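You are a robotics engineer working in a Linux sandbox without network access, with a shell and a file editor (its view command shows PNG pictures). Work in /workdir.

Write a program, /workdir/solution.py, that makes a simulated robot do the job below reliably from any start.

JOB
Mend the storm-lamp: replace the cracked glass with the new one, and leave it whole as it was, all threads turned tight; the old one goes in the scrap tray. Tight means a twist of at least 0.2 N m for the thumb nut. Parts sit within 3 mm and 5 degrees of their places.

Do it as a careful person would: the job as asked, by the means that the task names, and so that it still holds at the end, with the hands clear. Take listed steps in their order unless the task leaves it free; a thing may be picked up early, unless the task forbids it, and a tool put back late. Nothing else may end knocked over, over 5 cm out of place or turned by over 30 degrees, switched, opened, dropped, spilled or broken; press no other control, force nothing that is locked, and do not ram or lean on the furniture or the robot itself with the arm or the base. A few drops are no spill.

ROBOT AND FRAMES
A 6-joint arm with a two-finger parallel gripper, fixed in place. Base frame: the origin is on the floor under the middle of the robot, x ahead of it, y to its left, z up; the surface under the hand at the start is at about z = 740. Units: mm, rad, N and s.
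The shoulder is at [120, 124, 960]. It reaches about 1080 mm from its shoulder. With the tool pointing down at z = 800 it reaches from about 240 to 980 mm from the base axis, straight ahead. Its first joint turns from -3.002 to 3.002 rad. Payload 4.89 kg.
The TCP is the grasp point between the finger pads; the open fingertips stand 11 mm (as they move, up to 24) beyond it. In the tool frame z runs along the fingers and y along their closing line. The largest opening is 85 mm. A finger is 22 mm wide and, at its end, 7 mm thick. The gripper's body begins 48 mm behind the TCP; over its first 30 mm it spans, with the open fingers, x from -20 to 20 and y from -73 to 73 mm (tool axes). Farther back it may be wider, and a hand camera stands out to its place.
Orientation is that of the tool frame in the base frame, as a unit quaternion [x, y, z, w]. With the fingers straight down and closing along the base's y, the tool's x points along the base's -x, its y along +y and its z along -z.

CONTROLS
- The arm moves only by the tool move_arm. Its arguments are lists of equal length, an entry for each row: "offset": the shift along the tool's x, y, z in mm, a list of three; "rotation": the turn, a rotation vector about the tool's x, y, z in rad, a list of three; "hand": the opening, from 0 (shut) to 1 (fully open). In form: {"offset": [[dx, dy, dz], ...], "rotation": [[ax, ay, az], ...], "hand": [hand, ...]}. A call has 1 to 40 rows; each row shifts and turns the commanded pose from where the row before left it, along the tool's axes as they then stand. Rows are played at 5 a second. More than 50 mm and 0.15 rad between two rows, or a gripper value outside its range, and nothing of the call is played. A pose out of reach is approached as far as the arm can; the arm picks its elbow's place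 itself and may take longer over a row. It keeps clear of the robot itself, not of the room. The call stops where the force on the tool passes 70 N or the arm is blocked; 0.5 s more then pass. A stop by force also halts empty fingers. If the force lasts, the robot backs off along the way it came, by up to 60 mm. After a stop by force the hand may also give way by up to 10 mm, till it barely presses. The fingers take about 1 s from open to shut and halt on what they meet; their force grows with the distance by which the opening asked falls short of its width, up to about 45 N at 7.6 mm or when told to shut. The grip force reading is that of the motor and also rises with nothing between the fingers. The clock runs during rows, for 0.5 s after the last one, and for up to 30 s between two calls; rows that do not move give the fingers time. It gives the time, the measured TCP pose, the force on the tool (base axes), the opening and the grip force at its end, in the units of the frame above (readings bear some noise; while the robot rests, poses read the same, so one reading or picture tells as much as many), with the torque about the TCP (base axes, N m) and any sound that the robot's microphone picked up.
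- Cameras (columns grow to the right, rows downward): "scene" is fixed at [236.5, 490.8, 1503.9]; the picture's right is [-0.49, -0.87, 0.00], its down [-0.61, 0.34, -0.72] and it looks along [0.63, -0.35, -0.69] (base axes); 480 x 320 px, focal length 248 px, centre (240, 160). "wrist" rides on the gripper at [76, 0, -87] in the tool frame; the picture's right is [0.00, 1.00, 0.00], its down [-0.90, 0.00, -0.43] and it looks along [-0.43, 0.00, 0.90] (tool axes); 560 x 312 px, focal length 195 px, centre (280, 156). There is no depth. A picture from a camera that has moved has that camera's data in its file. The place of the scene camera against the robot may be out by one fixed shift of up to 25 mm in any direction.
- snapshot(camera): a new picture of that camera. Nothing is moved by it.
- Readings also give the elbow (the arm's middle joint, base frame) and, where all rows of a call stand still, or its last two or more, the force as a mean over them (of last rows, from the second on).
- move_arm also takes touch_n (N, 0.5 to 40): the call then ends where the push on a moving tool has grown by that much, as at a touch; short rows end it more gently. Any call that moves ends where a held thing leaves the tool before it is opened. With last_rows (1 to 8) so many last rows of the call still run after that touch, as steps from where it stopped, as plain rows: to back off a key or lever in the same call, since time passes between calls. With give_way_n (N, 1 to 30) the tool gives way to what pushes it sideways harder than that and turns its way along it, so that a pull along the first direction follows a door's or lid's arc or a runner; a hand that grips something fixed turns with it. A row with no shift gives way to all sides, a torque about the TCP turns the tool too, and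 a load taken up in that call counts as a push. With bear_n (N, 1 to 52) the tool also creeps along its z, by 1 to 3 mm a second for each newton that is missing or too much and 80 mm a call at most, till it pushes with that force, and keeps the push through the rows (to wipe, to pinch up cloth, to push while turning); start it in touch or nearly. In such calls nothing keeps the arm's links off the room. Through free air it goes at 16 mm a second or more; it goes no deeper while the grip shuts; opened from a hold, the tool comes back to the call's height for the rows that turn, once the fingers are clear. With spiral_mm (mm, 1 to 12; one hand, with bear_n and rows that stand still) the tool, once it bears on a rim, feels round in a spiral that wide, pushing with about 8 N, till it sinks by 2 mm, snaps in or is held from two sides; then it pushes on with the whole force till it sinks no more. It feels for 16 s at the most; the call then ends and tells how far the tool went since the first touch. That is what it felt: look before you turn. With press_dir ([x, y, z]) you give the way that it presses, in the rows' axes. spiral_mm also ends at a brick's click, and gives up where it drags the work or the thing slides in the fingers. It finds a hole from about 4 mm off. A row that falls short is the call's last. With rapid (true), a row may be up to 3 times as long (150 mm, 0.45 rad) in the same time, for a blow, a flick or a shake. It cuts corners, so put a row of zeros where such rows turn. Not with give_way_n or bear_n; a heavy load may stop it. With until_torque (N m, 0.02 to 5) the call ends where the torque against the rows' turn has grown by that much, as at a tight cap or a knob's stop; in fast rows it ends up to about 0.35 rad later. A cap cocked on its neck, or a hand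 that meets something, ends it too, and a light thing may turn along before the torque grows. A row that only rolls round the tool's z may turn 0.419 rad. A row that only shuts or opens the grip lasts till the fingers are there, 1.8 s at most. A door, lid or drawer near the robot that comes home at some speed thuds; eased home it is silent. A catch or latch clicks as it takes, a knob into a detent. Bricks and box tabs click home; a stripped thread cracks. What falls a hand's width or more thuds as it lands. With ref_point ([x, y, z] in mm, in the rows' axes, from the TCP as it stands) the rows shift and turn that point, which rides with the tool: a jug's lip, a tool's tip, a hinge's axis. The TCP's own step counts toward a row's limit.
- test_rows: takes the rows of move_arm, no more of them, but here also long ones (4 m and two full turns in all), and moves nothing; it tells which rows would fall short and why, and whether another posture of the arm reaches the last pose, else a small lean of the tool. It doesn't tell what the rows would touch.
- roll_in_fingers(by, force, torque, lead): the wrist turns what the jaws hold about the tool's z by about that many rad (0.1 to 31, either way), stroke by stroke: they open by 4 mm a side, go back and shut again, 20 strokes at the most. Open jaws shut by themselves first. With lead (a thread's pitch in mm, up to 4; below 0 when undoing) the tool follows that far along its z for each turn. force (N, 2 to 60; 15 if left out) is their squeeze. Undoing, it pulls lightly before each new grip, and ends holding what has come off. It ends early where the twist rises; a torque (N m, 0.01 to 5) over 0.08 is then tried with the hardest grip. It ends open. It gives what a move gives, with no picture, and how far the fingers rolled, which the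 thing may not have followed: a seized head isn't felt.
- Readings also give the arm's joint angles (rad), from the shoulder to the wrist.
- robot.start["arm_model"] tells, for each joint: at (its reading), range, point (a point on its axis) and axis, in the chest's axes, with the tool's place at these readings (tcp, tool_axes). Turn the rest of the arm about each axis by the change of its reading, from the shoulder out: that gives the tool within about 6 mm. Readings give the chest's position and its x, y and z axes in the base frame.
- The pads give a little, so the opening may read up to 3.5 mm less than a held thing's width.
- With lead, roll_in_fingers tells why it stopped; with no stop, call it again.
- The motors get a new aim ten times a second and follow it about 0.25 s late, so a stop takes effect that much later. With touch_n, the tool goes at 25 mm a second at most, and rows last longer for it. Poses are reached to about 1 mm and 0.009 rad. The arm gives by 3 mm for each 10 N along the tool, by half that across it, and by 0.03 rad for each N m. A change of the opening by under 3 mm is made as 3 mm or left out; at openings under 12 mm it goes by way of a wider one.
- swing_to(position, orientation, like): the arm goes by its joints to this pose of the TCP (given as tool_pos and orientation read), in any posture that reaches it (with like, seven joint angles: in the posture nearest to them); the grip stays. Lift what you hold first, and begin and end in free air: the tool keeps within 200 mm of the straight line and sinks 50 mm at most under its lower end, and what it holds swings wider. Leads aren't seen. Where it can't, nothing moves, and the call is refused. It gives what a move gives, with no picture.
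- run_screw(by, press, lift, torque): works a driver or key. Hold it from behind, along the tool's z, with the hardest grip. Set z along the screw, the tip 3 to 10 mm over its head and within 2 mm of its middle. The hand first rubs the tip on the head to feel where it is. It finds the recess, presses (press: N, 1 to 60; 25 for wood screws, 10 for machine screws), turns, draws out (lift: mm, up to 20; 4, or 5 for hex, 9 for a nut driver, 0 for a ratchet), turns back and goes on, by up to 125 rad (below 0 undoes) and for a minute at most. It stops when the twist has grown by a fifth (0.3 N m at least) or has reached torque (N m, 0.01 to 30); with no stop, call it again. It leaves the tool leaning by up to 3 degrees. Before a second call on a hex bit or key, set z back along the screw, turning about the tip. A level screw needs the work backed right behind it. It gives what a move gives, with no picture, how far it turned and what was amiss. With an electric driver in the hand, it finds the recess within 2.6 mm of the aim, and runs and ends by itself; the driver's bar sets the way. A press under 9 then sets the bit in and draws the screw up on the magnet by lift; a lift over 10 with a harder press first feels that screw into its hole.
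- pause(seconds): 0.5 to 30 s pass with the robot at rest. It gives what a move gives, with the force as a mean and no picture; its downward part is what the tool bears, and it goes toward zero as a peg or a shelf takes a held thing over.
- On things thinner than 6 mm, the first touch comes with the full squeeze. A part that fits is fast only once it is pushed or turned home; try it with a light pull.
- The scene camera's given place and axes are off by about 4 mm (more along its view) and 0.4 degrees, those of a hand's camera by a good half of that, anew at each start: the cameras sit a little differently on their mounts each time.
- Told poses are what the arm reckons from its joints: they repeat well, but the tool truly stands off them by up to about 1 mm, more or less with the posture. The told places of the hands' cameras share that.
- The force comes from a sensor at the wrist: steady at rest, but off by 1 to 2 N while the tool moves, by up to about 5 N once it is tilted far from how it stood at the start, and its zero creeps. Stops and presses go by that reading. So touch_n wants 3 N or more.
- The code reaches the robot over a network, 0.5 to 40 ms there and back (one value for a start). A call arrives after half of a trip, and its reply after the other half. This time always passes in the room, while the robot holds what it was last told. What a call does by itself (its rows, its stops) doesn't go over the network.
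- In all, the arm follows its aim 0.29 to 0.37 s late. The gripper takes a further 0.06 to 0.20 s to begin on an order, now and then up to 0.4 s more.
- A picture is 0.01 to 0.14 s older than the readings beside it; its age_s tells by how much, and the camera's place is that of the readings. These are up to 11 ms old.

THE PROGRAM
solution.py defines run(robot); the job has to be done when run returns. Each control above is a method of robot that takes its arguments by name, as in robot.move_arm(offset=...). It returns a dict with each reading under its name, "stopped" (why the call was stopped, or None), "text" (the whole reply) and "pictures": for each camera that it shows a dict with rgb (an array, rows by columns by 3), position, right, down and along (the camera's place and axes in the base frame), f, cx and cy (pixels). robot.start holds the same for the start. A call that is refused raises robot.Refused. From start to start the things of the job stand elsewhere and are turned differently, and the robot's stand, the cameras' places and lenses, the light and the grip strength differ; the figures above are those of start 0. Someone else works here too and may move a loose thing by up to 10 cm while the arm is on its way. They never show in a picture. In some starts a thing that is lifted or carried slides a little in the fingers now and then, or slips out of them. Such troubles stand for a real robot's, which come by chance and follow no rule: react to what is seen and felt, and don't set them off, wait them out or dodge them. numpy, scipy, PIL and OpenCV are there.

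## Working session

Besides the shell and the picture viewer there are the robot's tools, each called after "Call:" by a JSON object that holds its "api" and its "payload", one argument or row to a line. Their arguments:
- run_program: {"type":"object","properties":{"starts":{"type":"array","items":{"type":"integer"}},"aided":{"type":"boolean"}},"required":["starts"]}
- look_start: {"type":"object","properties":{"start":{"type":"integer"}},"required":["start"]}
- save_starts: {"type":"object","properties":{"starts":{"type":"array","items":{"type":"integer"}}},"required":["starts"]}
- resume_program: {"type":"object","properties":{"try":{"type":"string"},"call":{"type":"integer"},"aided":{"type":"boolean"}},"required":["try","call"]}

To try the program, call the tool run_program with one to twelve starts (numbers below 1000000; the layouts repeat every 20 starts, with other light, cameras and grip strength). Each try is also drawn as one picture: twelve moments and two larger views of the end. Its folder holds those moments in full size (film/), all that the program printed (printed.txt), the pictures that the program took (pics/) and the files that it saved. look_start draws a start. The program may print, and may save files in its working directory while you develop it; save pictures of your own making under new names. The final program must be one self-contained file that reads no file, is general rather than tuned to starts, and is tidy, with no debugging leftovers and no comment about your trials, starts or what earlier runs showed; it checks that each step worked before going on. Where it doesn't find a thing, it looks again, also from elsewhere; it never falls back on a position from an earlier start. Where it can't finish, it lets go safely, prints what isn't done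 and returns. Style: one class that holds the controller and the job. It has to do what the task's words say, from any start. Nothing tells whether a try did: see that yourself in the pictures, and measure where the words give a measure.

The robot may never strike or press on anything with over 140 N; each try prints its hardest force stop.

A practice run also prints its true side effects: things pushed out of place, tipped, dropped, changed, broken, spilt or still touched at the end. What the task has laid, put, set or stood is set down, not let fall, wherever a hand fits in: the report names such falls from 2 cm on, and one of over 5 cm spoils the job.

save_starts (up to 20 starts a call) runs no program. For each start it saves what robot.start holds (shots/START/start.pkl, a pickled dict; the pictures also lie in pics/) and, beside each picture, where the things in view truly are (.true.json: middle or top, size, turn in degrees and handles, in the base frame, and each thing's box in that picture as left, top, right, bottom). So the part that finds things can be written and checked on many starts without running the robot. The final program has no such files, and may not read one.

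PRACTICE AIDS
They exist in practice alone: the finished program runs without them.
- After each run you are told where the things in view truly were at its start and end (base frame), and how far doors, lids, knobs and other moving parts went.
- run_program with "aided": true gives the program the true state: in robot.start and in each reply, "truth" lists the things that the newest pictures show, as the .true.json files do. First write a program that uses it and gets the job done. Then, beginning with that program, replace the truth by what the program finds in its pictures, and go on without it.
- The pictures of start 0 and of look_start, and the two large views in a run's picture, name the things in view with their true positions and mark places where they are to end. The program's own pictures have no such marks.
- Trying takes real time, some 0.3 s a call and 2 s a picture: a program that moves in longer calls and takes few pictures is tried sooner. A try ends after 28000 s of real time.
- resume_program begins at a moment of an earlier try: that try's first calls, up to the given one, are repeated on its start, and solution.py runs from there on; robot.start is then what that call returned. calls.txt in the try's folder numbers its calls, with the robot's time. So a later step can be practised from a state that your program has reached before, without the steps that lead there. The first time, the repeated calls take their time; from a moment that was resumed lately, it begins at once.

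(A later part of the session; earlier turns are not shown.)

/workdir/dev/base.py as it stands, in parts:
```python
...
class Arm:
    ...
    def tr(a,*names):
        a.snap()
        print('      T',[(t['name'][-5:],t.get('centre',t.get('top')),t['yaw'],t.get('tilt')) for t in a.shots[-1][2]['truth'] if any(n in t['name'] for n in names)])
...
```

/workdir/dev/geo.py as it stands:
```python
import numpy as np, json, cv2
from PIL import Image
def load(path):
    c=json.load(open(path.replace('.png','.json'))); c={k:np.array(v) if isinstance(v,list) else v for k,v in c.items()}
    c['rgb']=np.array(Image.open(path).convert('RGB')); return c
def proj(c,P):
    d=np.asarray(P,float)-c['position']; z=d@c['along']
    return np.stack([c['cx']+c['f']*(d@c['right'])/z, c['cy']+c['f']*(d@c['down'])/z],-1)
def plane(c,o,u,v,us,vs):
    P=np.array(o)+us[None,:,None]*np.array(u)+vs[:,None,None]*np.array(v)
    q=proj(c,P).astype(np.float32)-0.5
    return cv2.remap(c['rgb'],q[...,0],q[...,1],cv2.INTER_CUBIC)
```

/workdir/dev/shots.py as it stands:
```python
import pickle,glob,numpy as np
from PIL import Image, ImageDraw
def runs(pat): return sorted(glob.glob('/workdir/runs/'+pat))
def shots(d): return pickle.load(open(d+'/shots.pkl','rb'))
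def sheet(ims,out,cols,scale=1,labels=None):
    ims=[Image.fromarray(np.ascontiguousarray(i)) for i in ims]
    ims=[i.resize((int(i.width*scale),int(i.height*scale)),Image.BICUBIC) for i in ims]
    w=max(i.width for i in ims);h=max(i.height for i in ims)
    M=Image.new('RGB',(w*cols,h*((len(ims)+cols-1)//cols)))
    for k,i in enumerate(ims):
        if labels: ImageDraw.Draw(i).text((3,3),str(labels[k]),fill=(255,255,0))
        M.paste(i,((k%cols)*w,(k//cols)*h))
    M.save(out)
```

View /tmp/m.png

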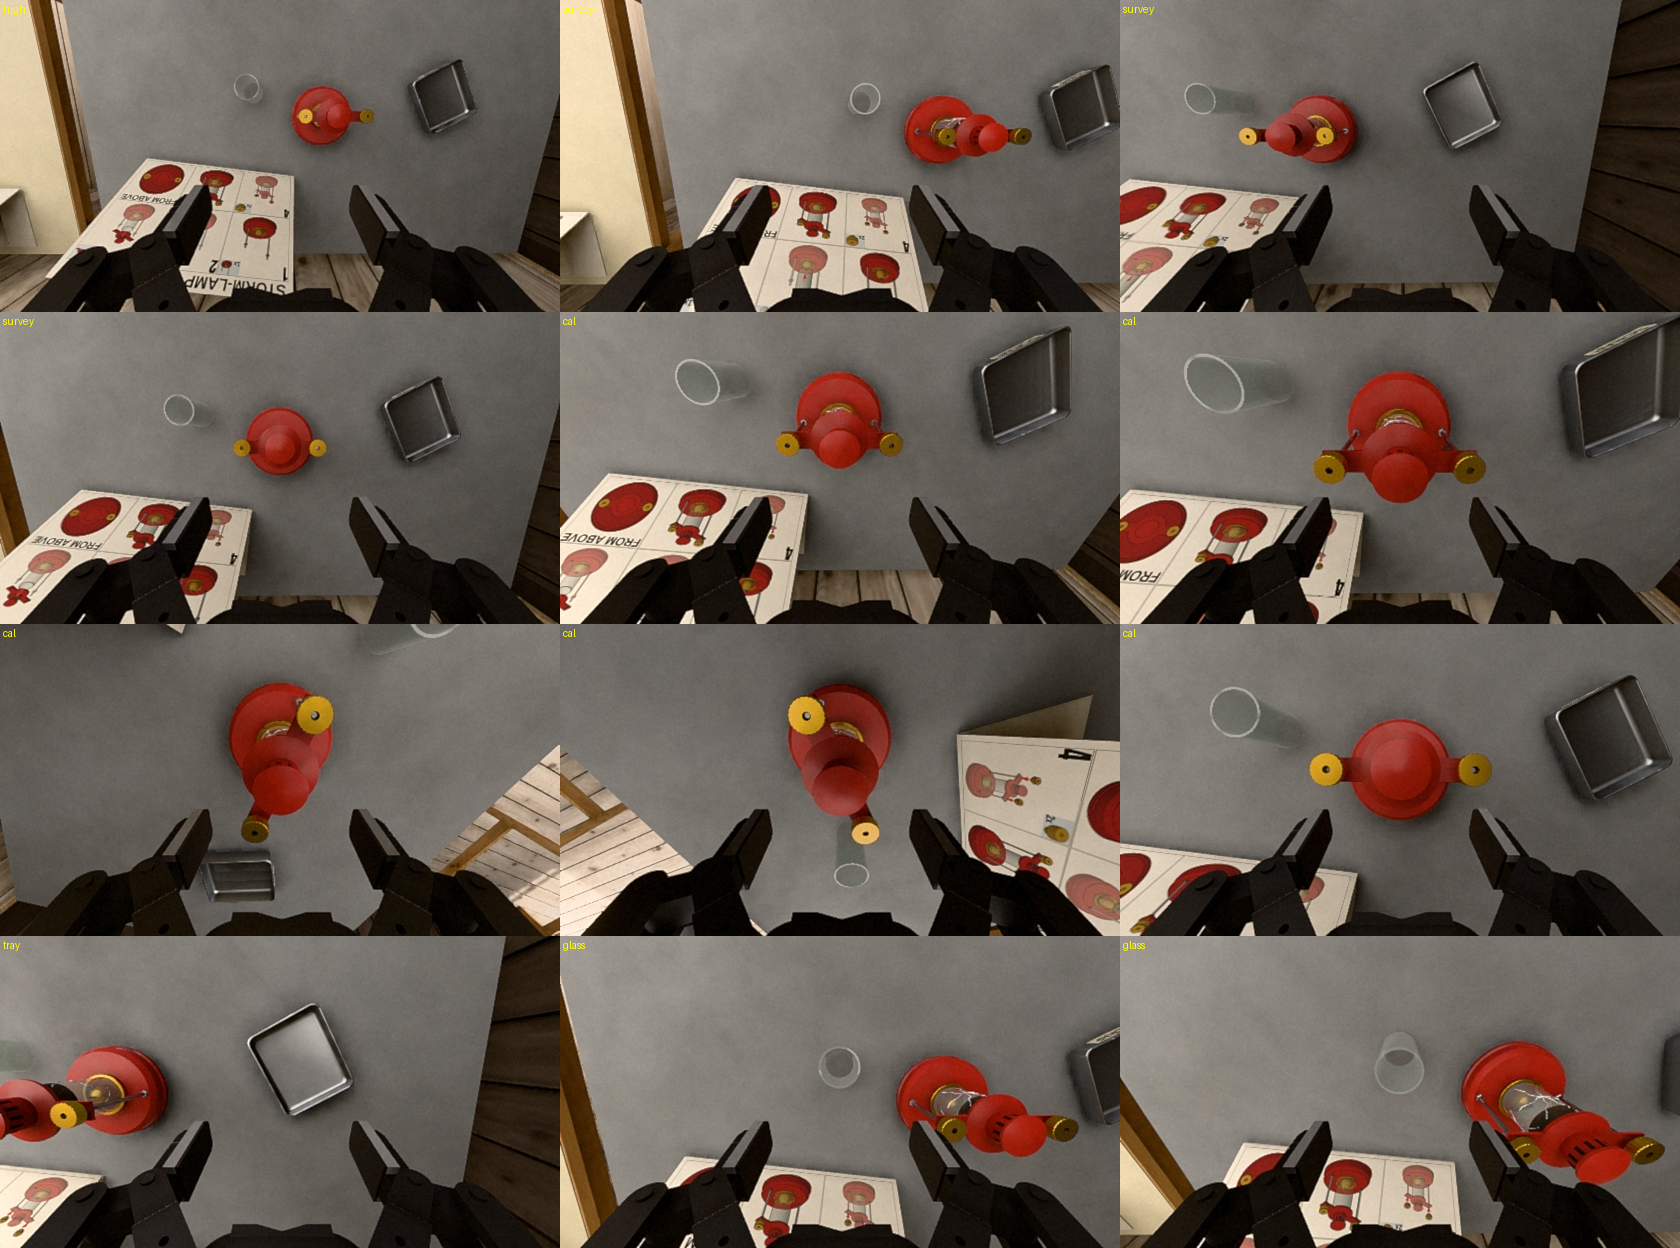

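View /tmp/m2.png

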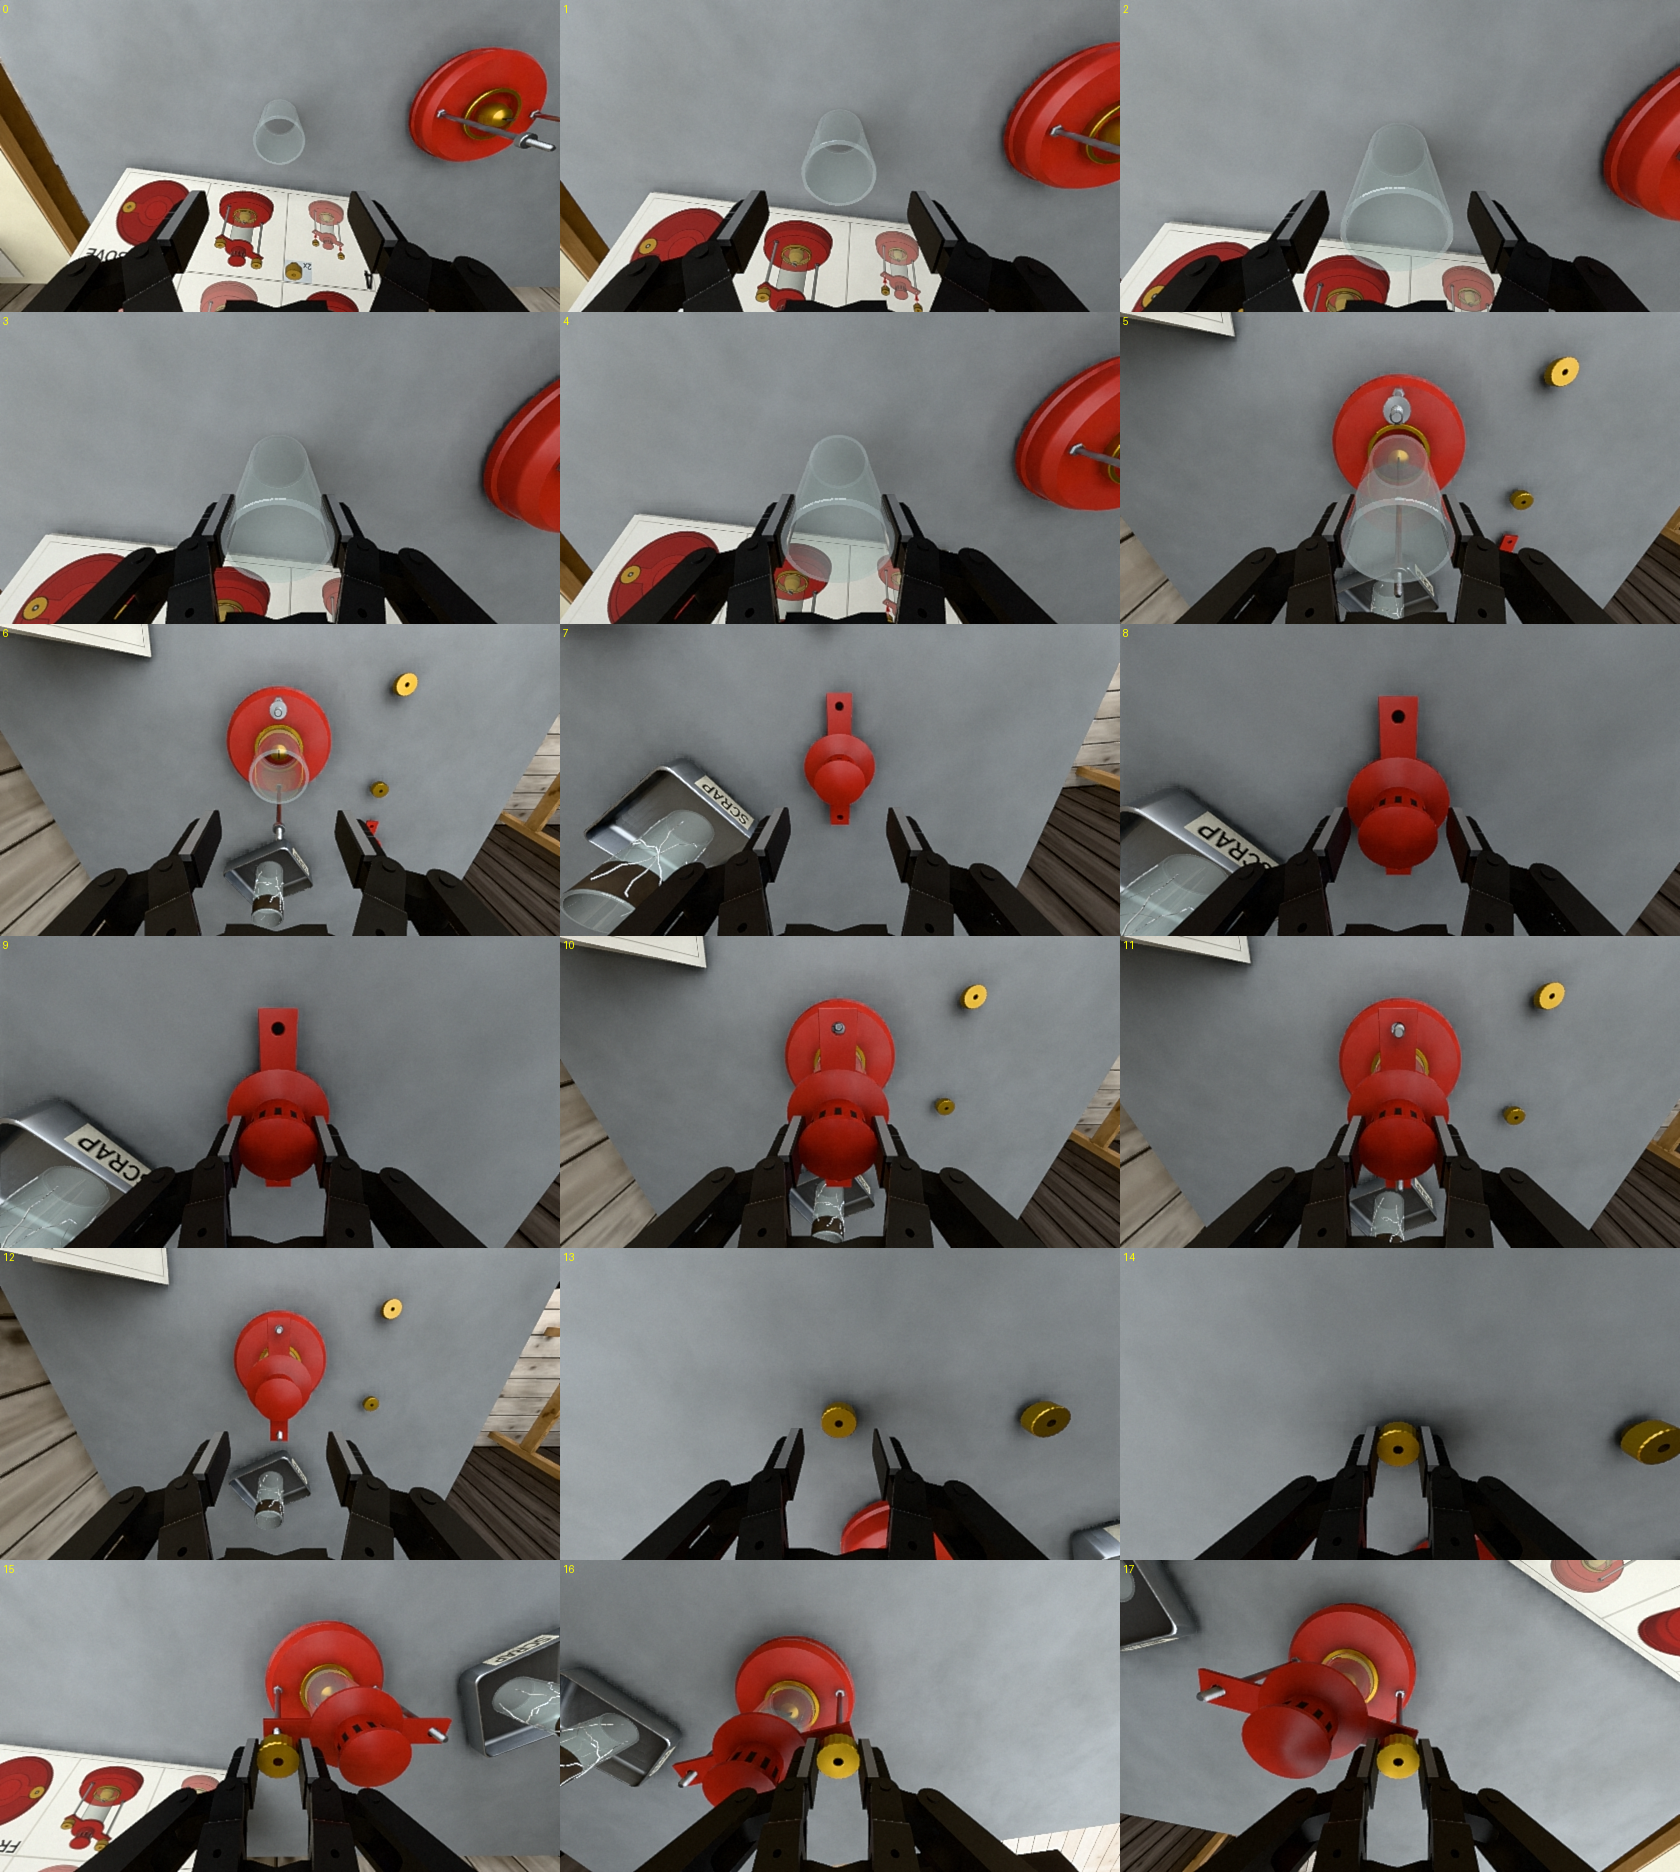

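```bash
cd /workdir; cat > /tmp/a.py <<'E'
import json,glob,numpy as np,pickle
for s in range(20):
    T={}
    for f in glob.glob(f'shots/{s}/pics/*.true.json')+glob.glob(f'shots/{s}/*.true.json'):
        j=json.load(open(f))
        j=j if isinstance(j,list) else j.get('things',j)
        for t in j: T.setdefault(t['name'],t)
    L=T['storm-lamp base']['centre']; G=T['new glass']['centre'] if 'new glass' in T else [0,0,0]; F=T['leaflet']; tr=T['scrap tray']
    a=np.radians(F['yaw']); R=np.array([[np.cos(a),-np.sin(a)],[np.sin(a),np.cos(a)]])
    def d(p):
        q=np.abs(R.T@(np.array(p[:2])-F['centre'][:2]))-np.array(F['size'][:2])/2
        return round(float(np.linalg.norm(np.maximum(q,0))))
    st=pickle.load(open(f'shots/{s}/start.pkl','rb'))
    print(s,L[:2],'G',G[:2],'leaf',F['centre'][:2],F['yaw'],F['size'],'tray',tr['top'][:2],'d nut',d([L[0],L[1]-60]),'d glass',d(G),'g-l',round(np.hypot(G[0]-L[0],G[1]-L[1])),'t-l',round(np.hypot(tr['top'][0]-L[0],tr['top'][1]-L[1])),st['tool_pos'])
E
python3 /tmp/a.py
```

```text
0 [650.0, 210.0] G [668.0, -60.0] leaf [880.0, -124.0] -99.0 [420.0, 193.0, 265.0] tray [671.0, 494.0] d nut 175 d glass 123 g-l 271 t-l 285 [553.0, -89.9, 1072.4]Traceback (most recent call last):
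  File "/tmp/a.py", line 8, in <module>
    L=T['storm-lamp base']['centre']; G=T['new glass']['centre'] if 'new glass' in T else [0,0,0]; F=T['leaflet']; tr=T['scrap tray']
      ~^^^^^^^^^^^^^^^^^^^
KeyError: 'storm-lamp base'
```

```bash
cd /workdir; cat > /tmp/b.py <<'E'
import sys; sys.path.insert(0,'dev')
from shots import *
R=runs('010_*')
sheet([shots(r)[0][2]['pictures']['wrist']['rgb'] for r in R],'/tmp/m.png',3,1,[r[-8:] for r in R])
E
python3 /tmp/b.py
```

```text
(no output)
```

View /tmp/m.png

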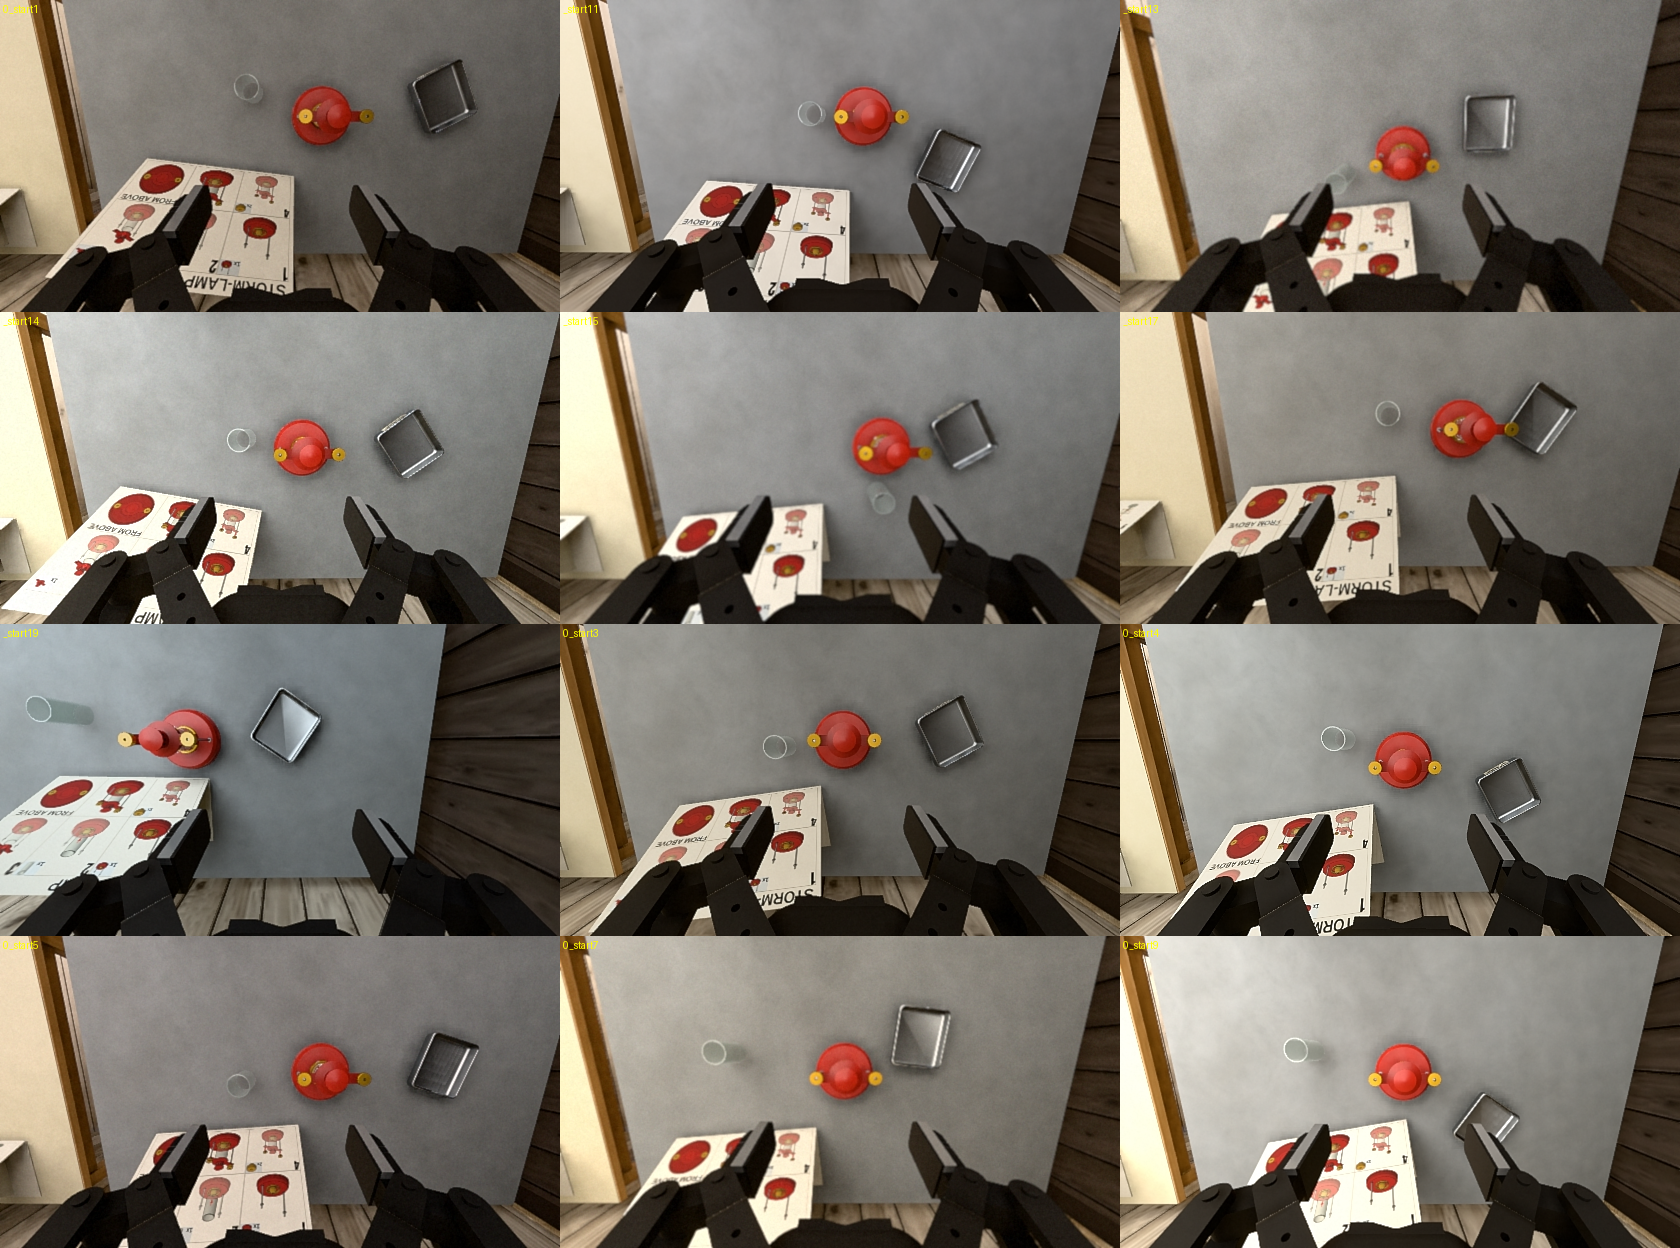

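```bash
cd /workdir; cat > /tmp/a.py <<'E'
import json,glob,numpy as np,pickle
for s in range(20):
    T={}
    for f in glob.glob(f'shots/{s}/pics/*.true.json')+glob.glob(f'shots/{s}/*.true.json'):
        j=json.load(open(f))
        j=j if isinstance(j,list) else j.get('things',j)
        for t in j: T.setdefault(t['name'],t)
    for f in glob.glob(f'runs/010_start{s}/shots.pkl'):
        for sh in pickle.load(open(f,'rb')):
            for t in sh[2]['truth']: T.setdefault(t['name'],t)
    L=[t for n,t in T.items() if 'storm' in n or 'crack' in n]
    L=L[0]['centre'] if L else [0,0,0]
    G=T['new glass']['centre'] if 'new glass' in T else [0,0,0]; F=T['leaflet']; tr=T['scrap tray']
    a=np.radians(F['yaw']); R=np.array([[np.cos(a),-np.sin(a)],[np.sin(a),np.cos(a)]])
    def d(p):
        q=np.abs(R.T@(np.array(p[:2])-F['centre'][:2]))-np.array(F['size'][:2])/2
        return round(float(np.linalg.norm(np.maximum(q,0))))
    st=pickle.load(open(f'shots/{s}/start.pkl','rb'))
    print(s,L[:2],'G',G[:2],'leaf',F['centre'][:2],F['yaw'],F['size'],'tray',tr['top'][:2],'d nut',d([L[0],L[1]-60]),'d glass',d(G),'g-l',round(np.hypot(G[0]-L[0],G[1]-L[1])),'t-l',round(np.hypot(tr['top'][0]-L[0],tr['top'][1]-L[1])),st['tool_pos'])
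E
python3 /tmp/a.py
cat > /tmp/b.py <<'E'
import sys; sys.path.insert(0,'dev')
from shots import *
S=[pickle.load(open(f'shots/{s}/start.pkl','rb')) for s in range(20)]
sheet([s['pictures']['scene']['rgb'] for s in S],'/tmp/m.png',4,0.85,list(range(20)))
E
python3 /tmp/b.py
```

```text
0 [650.0, 210.0] G [668.0, -60.0] leaf [880.0, -124.0] -99.0 [420.0, 193.0, 265.0] tray [671.0, 494.0] d nut 175 d glass 123 g-l 271 t-l 285 [553.0, -89.9, 1072.4]
1 [600.0, 360.0] G [537.0, 177.0] leaf [839.0, 71.0] -97.0 [420.0, 193.0, 265.0] tray [552.0, 677.0] d nut 169 d glass 216 g-l 194 t-l 321 [601.2, -66.6, 1062.7]Traceback (most recent call last):
  File "/tmp/a.py", line 13, in <module>
    G=T['new glass']['centre'] if 'new glass' in T else [0,0,0]; F=T['leaflet']; tr=T['scrap tray']
                                                                   ~^^^^^^^^^^^
KeyError: 'leaflet'
```

View /tmp/m.png

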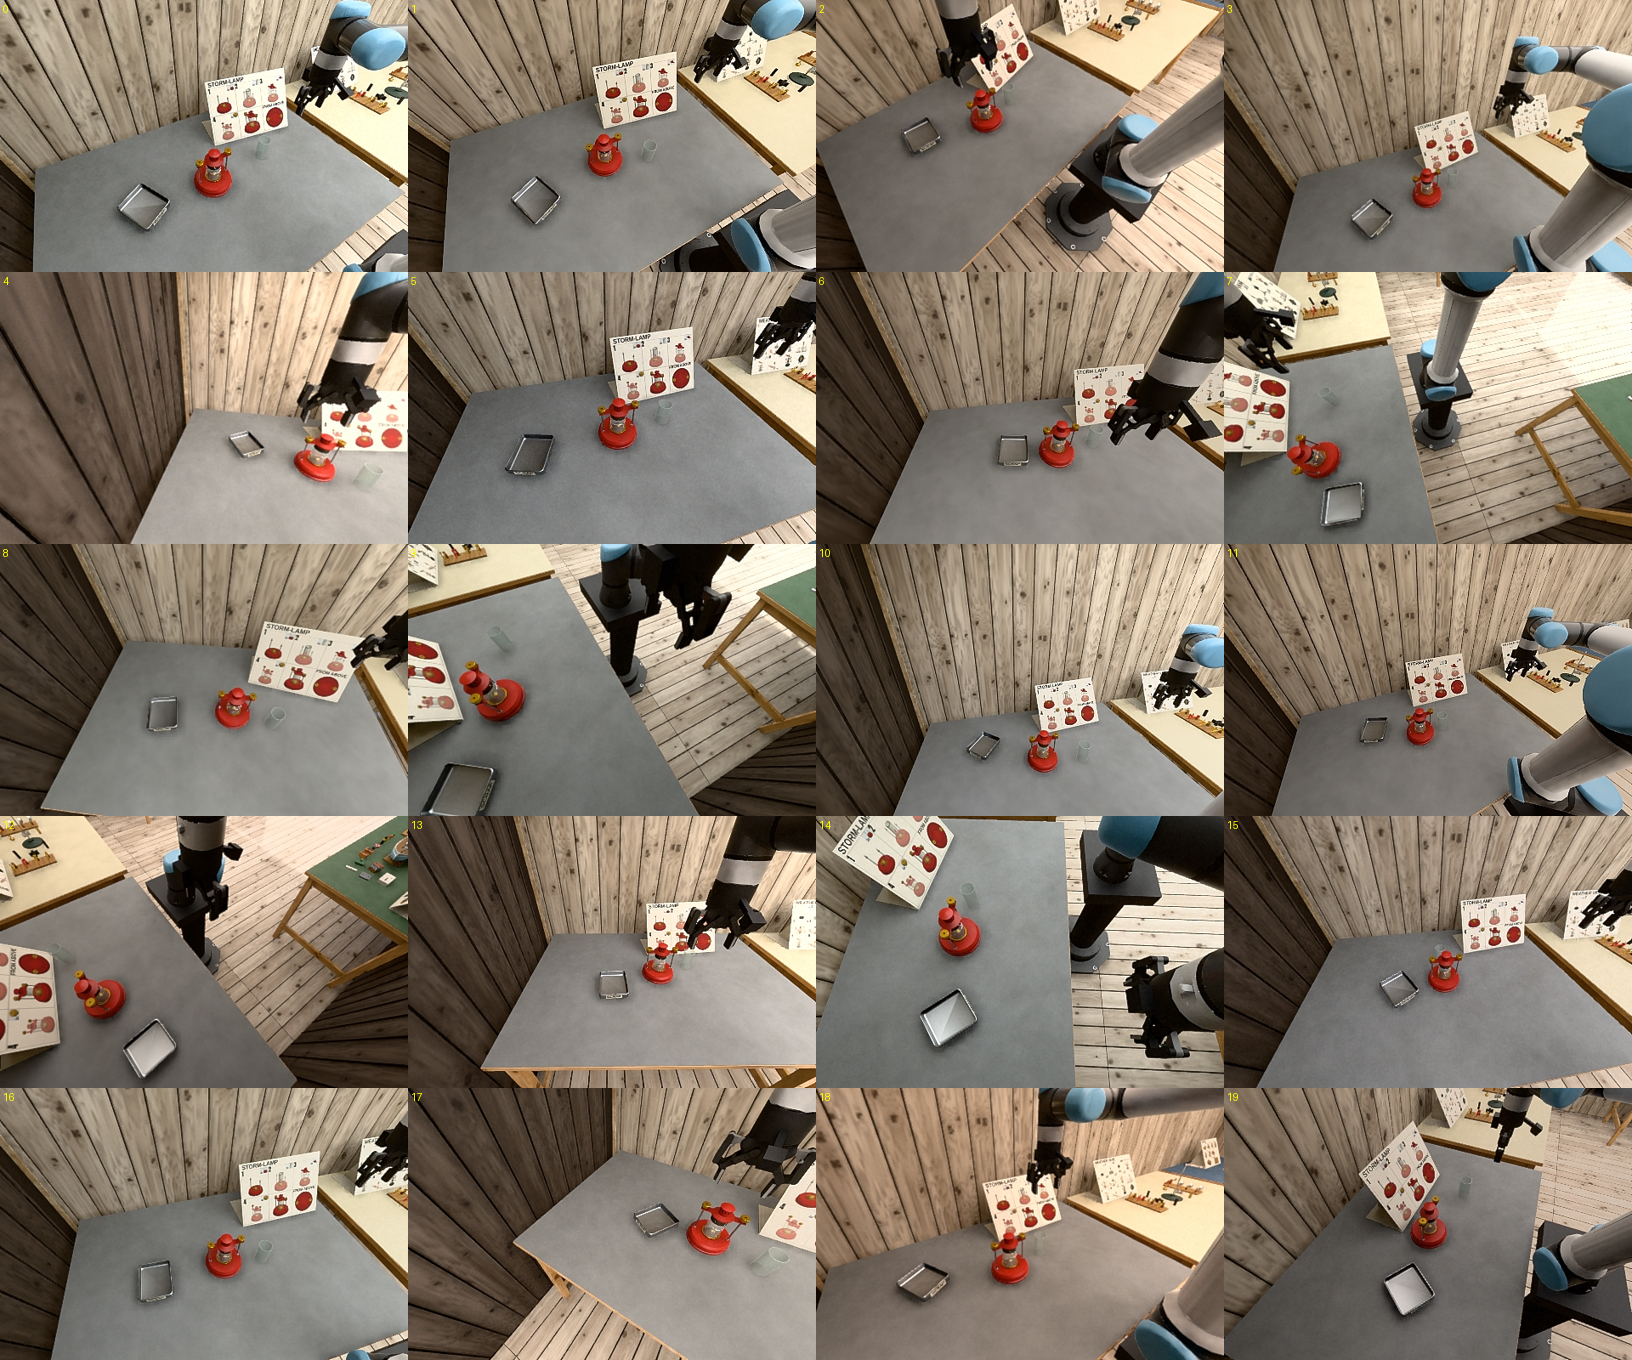

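```bash
cd /workdir; cat > /tmp/a.py <<'E'
import json,glob,numpy as np,pickle
for s in range(20):
    T={}
    for f in glob.glob(f'shots/{s}/pics/*.true.json')+glob.glob(f'shots/{s}/*.true.json'):
        j=json.load(open(f))
        j=j if isinstance(j,list) else j.get('things',j)
        for t in j: T.setdefault(t['name'],t)
    for f in glob.glob(f'runs/010_start{s}/shots.pkl'):
        for sh in pickle.load(open(f,'rb')):
            for t in sh[2]['truth']: T.setdefault(t['name'],t)
    L=[t for n,t in T.items() if 'storm' in n or 'crack' in n]
    L=L[0]['centre'] if L else [0,0,0]
    G=T['new glass']['centre'] if 'new glass' in T else [0,0,0]; F=T.get('leaflet',dict(centre=[0,0,0],yaw=0,size=[0,0,0])); tr=T.get('scrap tray',dict(top=[0,0,0]))
    a=np.radians(F['yaw']); R=np.array([[np.cos(a),-np.sin(a)],[np.sin(a),np.cos(a)]])
    def d(p):
        q=np.abs(R.T@(np.array(p[:2])-F['centre'][:2]))-np.array(F['size'][:2])/2
        return round(float(np.linalg.norm(np.maximum(q,0))))
    st=pickle.load(open(f'shots/{s}/start.pkl','rb'))
    print(s,L[:2],'G',G[:2],'leaf',F['centre'][:2],F['yaw'],'tray',tr['top'][:2],'dn',d([L[0],L[1]-60]),'dg',d(G),'g-l',round(np.hypot(G[0]-L[0],G[1]-L[1])),'t-l',round(np.hypot(tr['top'][0]-L[0],tr['top'][1]-L[1])),st['tool_pos'],round(st['joint angles'][-1],1))
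E
python3 /tmp/a.py; python3 -c "
import pickle
st=pickle.load(open('/workdir/shots/4/start.pkl','rb'))
print({k:v for k,v in st.items() if k not in('pictures','text')})"
```

```text
0 [650.0, 210.0] G [668.0, -60.0] leaf [880.0, -124.0] -99.0 tray [671.0, 494.0] dn 175 dg 123 g-l 271 t-l 285 [553.0, -89.9, 1072.4] -0.5
1 [600.0, 360.0] G [537.0, 177.0] leaf [839.0, 71.0] -97.0 tray [552.0, 677.0] dn 169 dg 216 g-l 194 t-l 321 [601.2, -66.6, 1062.7] -0.4
2 [600.0, 210.0] G [618.0, 48.0] leaf [0, 0] 0 tray [727.0, 485.0] dn 618 dg 620 g-l 163 t-l 303 [439.2, 298.3, 1153.9] 0.4
3 [600.0, 260.0] G [615.0, 102.0] leaf [852.0, 2.0] -82.0 tray [580.0, 545.0] dn 127 dg 124 g-l 159 t-l 286 [550.7, -102.8, 1164.2] -0.5
4 [650.0, 260.0] G [592.0, 100.0] leaf [904.0, -22.0] -81.0 tray [736.0, 554.0] dn 129 dg 193 g-l 170 t-l 306 [464.9, 410.3, 1104.1] 0.6
5 [650.0, 360.0] G [674.0, 154.0] leaf [915.0, 103.0] -86.0 tray [632.0, 688.0] dn 154 dg 140 g-l 207 t-l 328 [609.3, -122.1, 1059.1] -0.5
6 [650.0, 410.0] G [675.0, 223.0] leaf [0, 0] 0 tray [691.0, 599.0] dn 738 dg 711 g-l 189 t-l 193 [437.0, 348.3, 1064.2] 0.5
7 [650.0, 260.0] G [599.0, -39.0] leaf [930.0, -24.0] -85.0 tray [561.0, 457.0] dn 167 dg 235 g-l 303 t-l 216 [519.0, 73.0, 1156.5] -0.1
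8 [600.0, 410.0] G [566.0, 240.0] leaf [833.0, 107.0] -100.0 tray [560.0, 718.0] dn 175 dg 190 g-l 173 t-l 311 [604.2, 68.8, 1110.4] -0.1
9 [650.0, 260.0] G [591.0, 14.0] leaf [920.0, 79.0] -80.0 tray [799.0, 495.0] dn 148 dg 239 g-l 253 t-l 278 [211.6, 479.9, 1110.1] 1.0
10 [650.0, 260.0] G [613.0, 55.0] leaf [0, 0] 0 tray [795.0, 556.0] dn 680 dg 615 g-l 208 t-l 330 [494.6, -180.5, 1122.7] -0.7
11 [600.0, 310.0] G [593.0, 180.0] leaf [895.0, 60.0] -94.0 tray [721.0, 546.0] dn 211 dg 213 g-l 130 t-l 265 [468.7, -137.7, 1085.1] -0.6
12 [600.0, 260.0] G [670.0, -24.0] leaf [0, 0] 0 tray [535.0, 524.0] dn 632 dg 670 g-l 292 t-l 272 [209.4, 393.7, 1162.4] 0.9
13 [700.0, 260.0] G [760.0, 93.0] leaf [966.0, 80.0] -84.0 tray [616.0, 489.0] dn 155 dg 107 g-l 177 t-l 244 [417.9, 249.2, 1107.7] 0.3
14 [650.0, 310.0] G [623.0, 154.0] leaf [893.0, -31.0] -101.0 tray [642.0, 604.0] dn 197 dg 204 g-l 158 t-l 294 [204.8, 594.0, 1096.8] 1.1
15 [650.0, 360.0] G [780.0, 356.0] leaf [935.0, -2.0] -84.0 tray [619.0, 580.0] dn 196 dg 163 g-l 130 t-l 222 [552.6, -96.7, 1087.4] -0.5
16 [600.0, 310.0] G [576.0, 144.0] leaf [0, 0] 0 tray [585.0, 603.0] dn 650 dg 594 g-l 168 t-l 293 [533.6, -88.4, 1147.5] -0.5
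17 [600.0, 410.0] G [565.0, 222.0] leaf [844.0, 34.0] -85.0 tray [574.0, 618.0] dn 173 dg 165 g-l 191 t-l 210 [468.7, 438.4, 1083.6] 0.6
18 [600.0, 210.0] G [628.0, 35.0] leaf [0, 0] 0 tray [715.0, 525.0] dn 618 dg 629 g-l 177 t-l 335 [553.8, 84.1, 1092.8] -0.1
19 [600.0, 10.0] G [533.0, -275.0] leaf [798.0, -163.0] -91.0 tray [569.0, 264.0] dn 103 dg 167 g-l 293 t-l 256 [426.7, -206.4, 1058.4] -0.8
{'stopped': None, 'clock': 0.0, 'tool_pos': [464.9, 410.3, 1104.1], 'orientation': [0.0, 1.0, 0.0, 0.0], 'ft_force': [0.0, 0.0, 0.0], 'wrist_torque': [0.0, 0.0, 0.0], 'opening': 85.2, 'grip_force': 0.0, 'joint angles': [0.557, 0.166, 0.0, 1.491, 1.656, 1.571, 0.557], 'elbow': [116.1, 42.9, 1378.8], 'chest position': [-0.2, 0.1, 960.0], 'chest axes': [[1.0, 0.0, 0.0], [0.0, 1.0, 0.0], [0.0, 0.0, 1.0]], 'arm_model': {'at': [0.55746, 0.16546, 0.0, 1.48981, 1.65562, 1.5708, 0.55746], 'range': [[-2.96706, 2.96706], [-1.65806, 1.95477], [0.0, 0.0], [0.03491, 2.86234], [-1.15192, 4.76475], [-2.96706, 2.96706], [-3.05433, 3.05433]], 'point': [[60.0, 0.0, 0.0], [-13.0, 117.1, 0.0], [-13.0, 117.1, 0.0], [115.7, 43.0, 419.2], [447.2, 249.7, 386.1], [380.0, 357.4, 386.1], [464.9, 410.4, 286.1]], 'axis': [[0.0, 0.0, 1.0], [-0.5291, 0.8486, 0.0], [0.0, 0.0, 0.0], [-0.5291, 0.8486, 0.0], [0.5291, -0.8486, 0.0], [-0.8486, -0.5291, -0.0002], [0.0001, 0.0002, -1.0]], 'slides': [False, False, False, False, False, False, False], 'tcp': [464.9, 410.4, 144.1], 'tool_axes': [[-1.0, -0.0002, -0.0001], [-0.0002, 1.0, 0.0002], [0.0001, 0.0002, -1.0]]}}
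```

```bash
cd /workdir; cat > /tmp/b.py <<'E'
import sys,cv2; sys.path.insert(0,'dev')
from shots import *
from geo import proj
R=runs('010_*')
ims=[]
for r in R:
    S=shots(r)
    G=[t for s in S for t in s[2]['truth'] if t['name']=='new glass'][0]['centre']
    for k in (0,3,10,11):
        c=S[k][2]['pictures']['wrist']; im=c['rgb'].astype(np.float32)+4
        u,v=proj(c,G).astype(int); u=np.clip(u,50,510); v=np.clip(v,50,262)
        lg=np.log(cv2.GaussianBlur(im,(0,0),1.2))
        t=lg[...,1]-0.7*lg[...,0]-0.3*lg[...,2]
        t=t-np.median(t[v-50:v+50,u-50:u+50])
        l=np.log(im.mean(2)); rd=cv2.GaussianBlur(l,(0,0),0.7)-cv2.GaussianBlur(l,(0,0),2.0)
        cr=lambda a:a[v-50:v+50,u-50:u+50]
        g=lambda a:np.repeat(np.clip(a,0,255).astype(np.uint8)[...,None],3,2)
        ims+=[cr(c['rgb']),cr(g(80+t*2000)),cr(g(80+rd*1500))]
sheet(ims,'/tmp/m.png',12,1.35)
E
python3 /tmp/b.py
```

```text
(no output)
```

View /tmp/m.png

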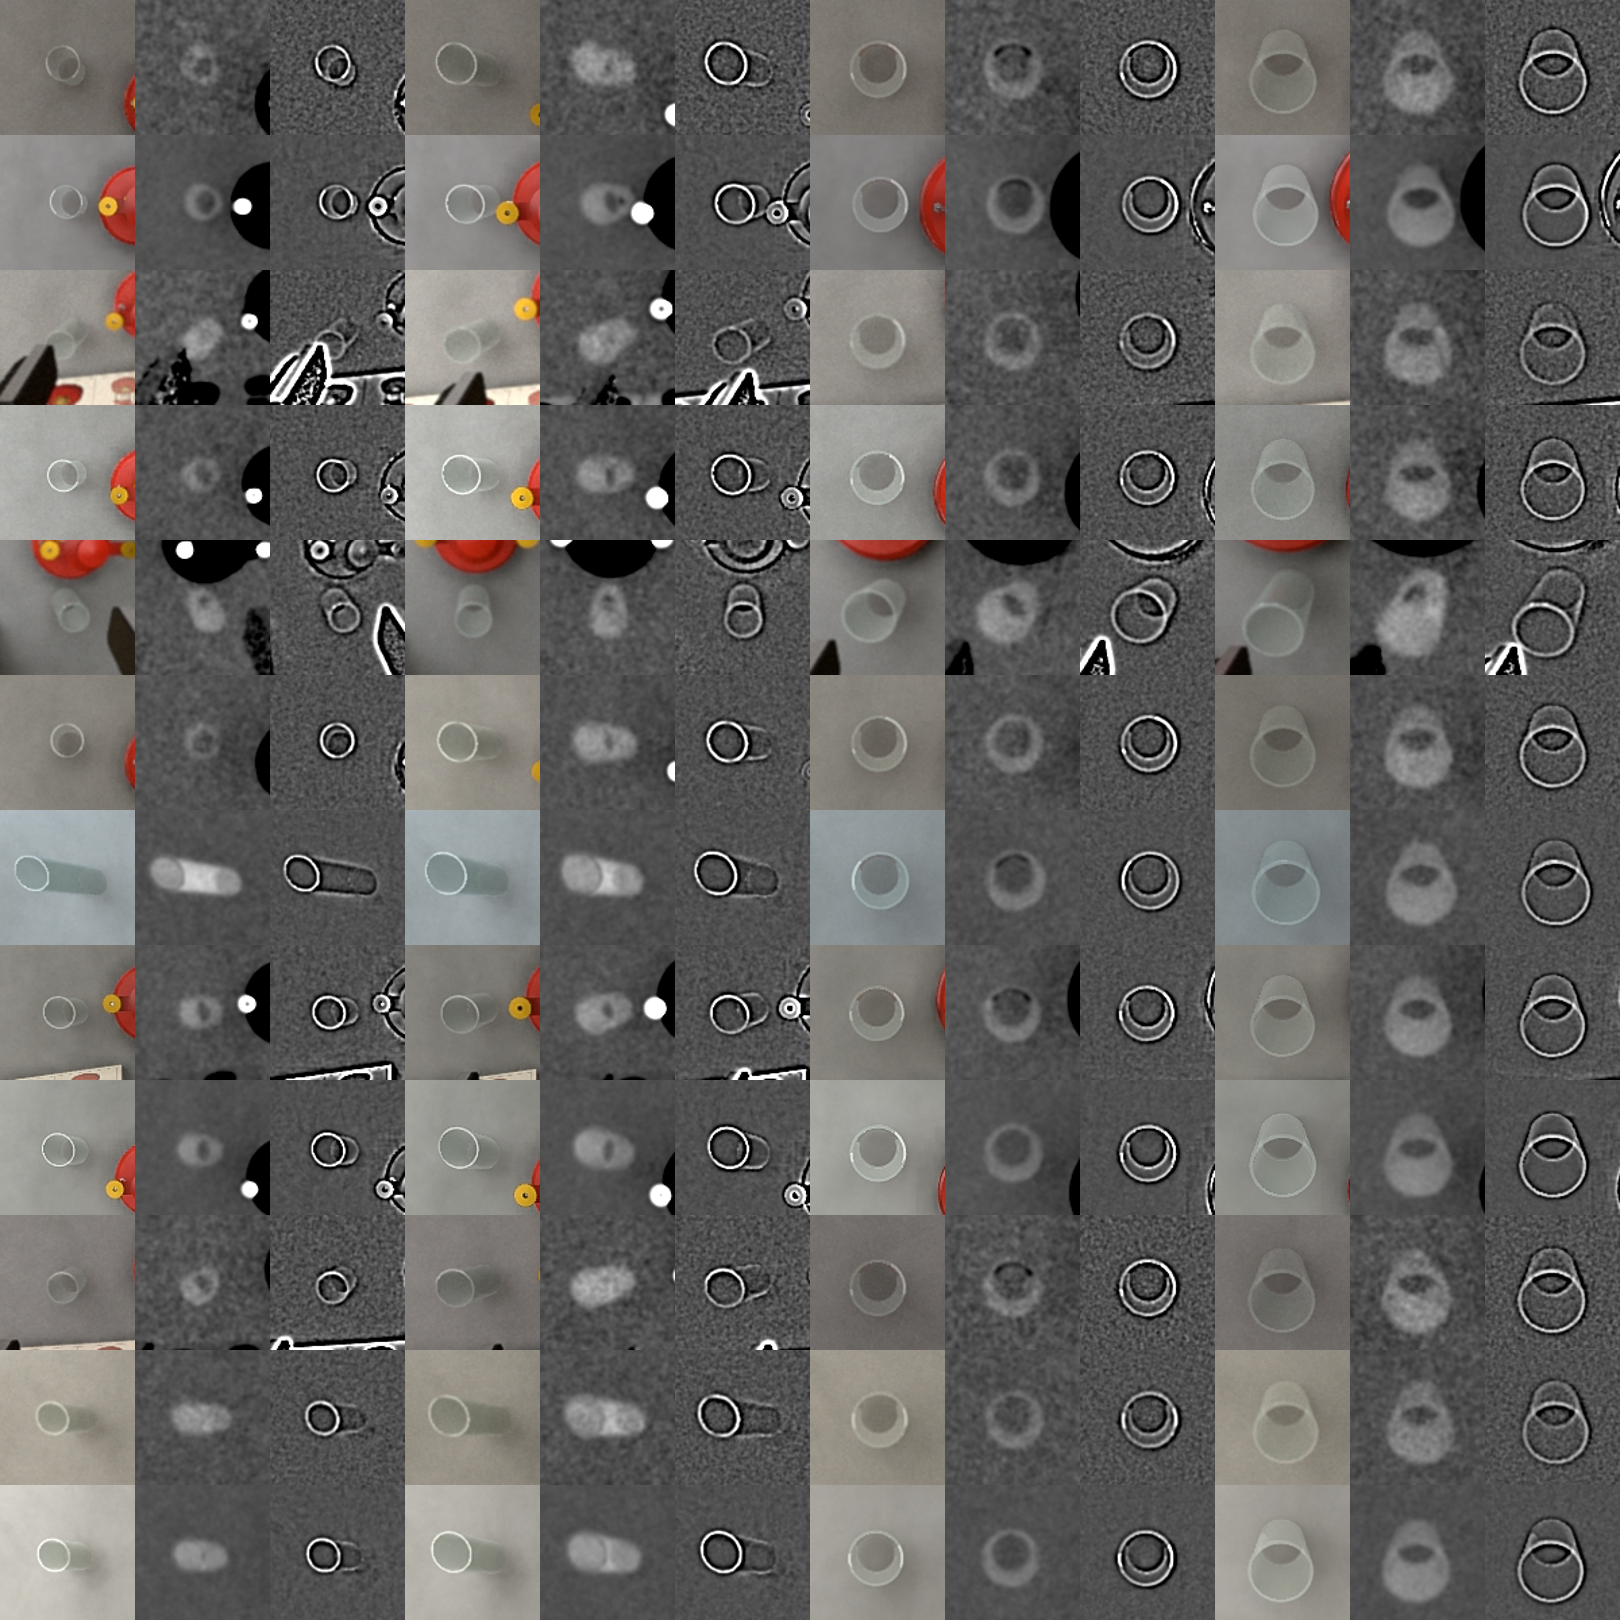

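```bash
cd /workdir; cat > /tmp/b.py <<'E'
import sys,cv2; sys.path.insert(0,'dev')
from shots import *
from scipy.spatial.transform import Rotation as Rot
np.set_printoptions(precision=4,suppress=True)
for r in runs('010_*')[:6]+runs('006*'):
    M=[]
    for s in shots(r):
        c=s[2]['pictures']['wrist']; R=Rot.from_quat(s[1]['orientation']).as_matrix()
        M.append(np.r_[R.T@(c['position']-s[1]['tool_pos']),R.T@c['along'],R.T@c['right']])
    print(r[-8:],np.median(M,0),np.std(M,0)[:4])
ims=[];lab=[]
for r,ks in (('006_start0',(0,3,7,9,13,14)),):
    S=shots('runs/'+r)
    for k in ks:
        im=S[k][2]['pictures']['wrist']['rgb'][150:,260:560]
        ims.append((255*(im/255.)**0.6).astype(np.uint8)); lab.append(S[k][1]['opening'])
sheet(ims,'/tmp/m.png',2,2.7,lab)
E
python3 /tmp/b.py
```

```text
0_start1 [ 75.9187   0.3207 -87.4506  -0.4304  -0.0002   0.9026  -0.0012   1.
  -0.0005] [0.2435 0.2413 0.1033 0.0006]
_start11 [ 75.7781   0.0713 -87.3639  -0.4298   0.0005   0.9029  -0.0001   1.
  -0.0005] [0.154  0.2294 0.1308 0.0007]
_start13 [ 75.5572   0.1282 -87.6519  -0.4297  -0.0004   0.903   -0.0007   1.
   0.0001] [0.1879 0.1963 0.1114 0.0008]
_start14 [ 75.6776   0.0681 -87.6405  -0.4304  -0.0015   0.9027   0.0002   1.
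   0.0016] [0.159  0.152  0.1012 0.0007]
_start15 [ 75.9168  -0.0819 -87.3779  -0.4308   0.0007   0.9025   0.0004   1.
  -0.0005] [0.2056 0.1878 0.1222 0.0007]
_start17 [ 75.7863  -0.095  -87.3756  -0.4299   0.0013   0.9029   0.0006   1.
  -0.001 ] [0.1213 0.1972 0.1627 0.0008]
6_start0 [ 75.6282  -0.0259 -87.5462  -0.4307  -0.       0.9025  -0.0001   1.
   0.0003] [0.233  0.2232 0.1632 0.0009]
```

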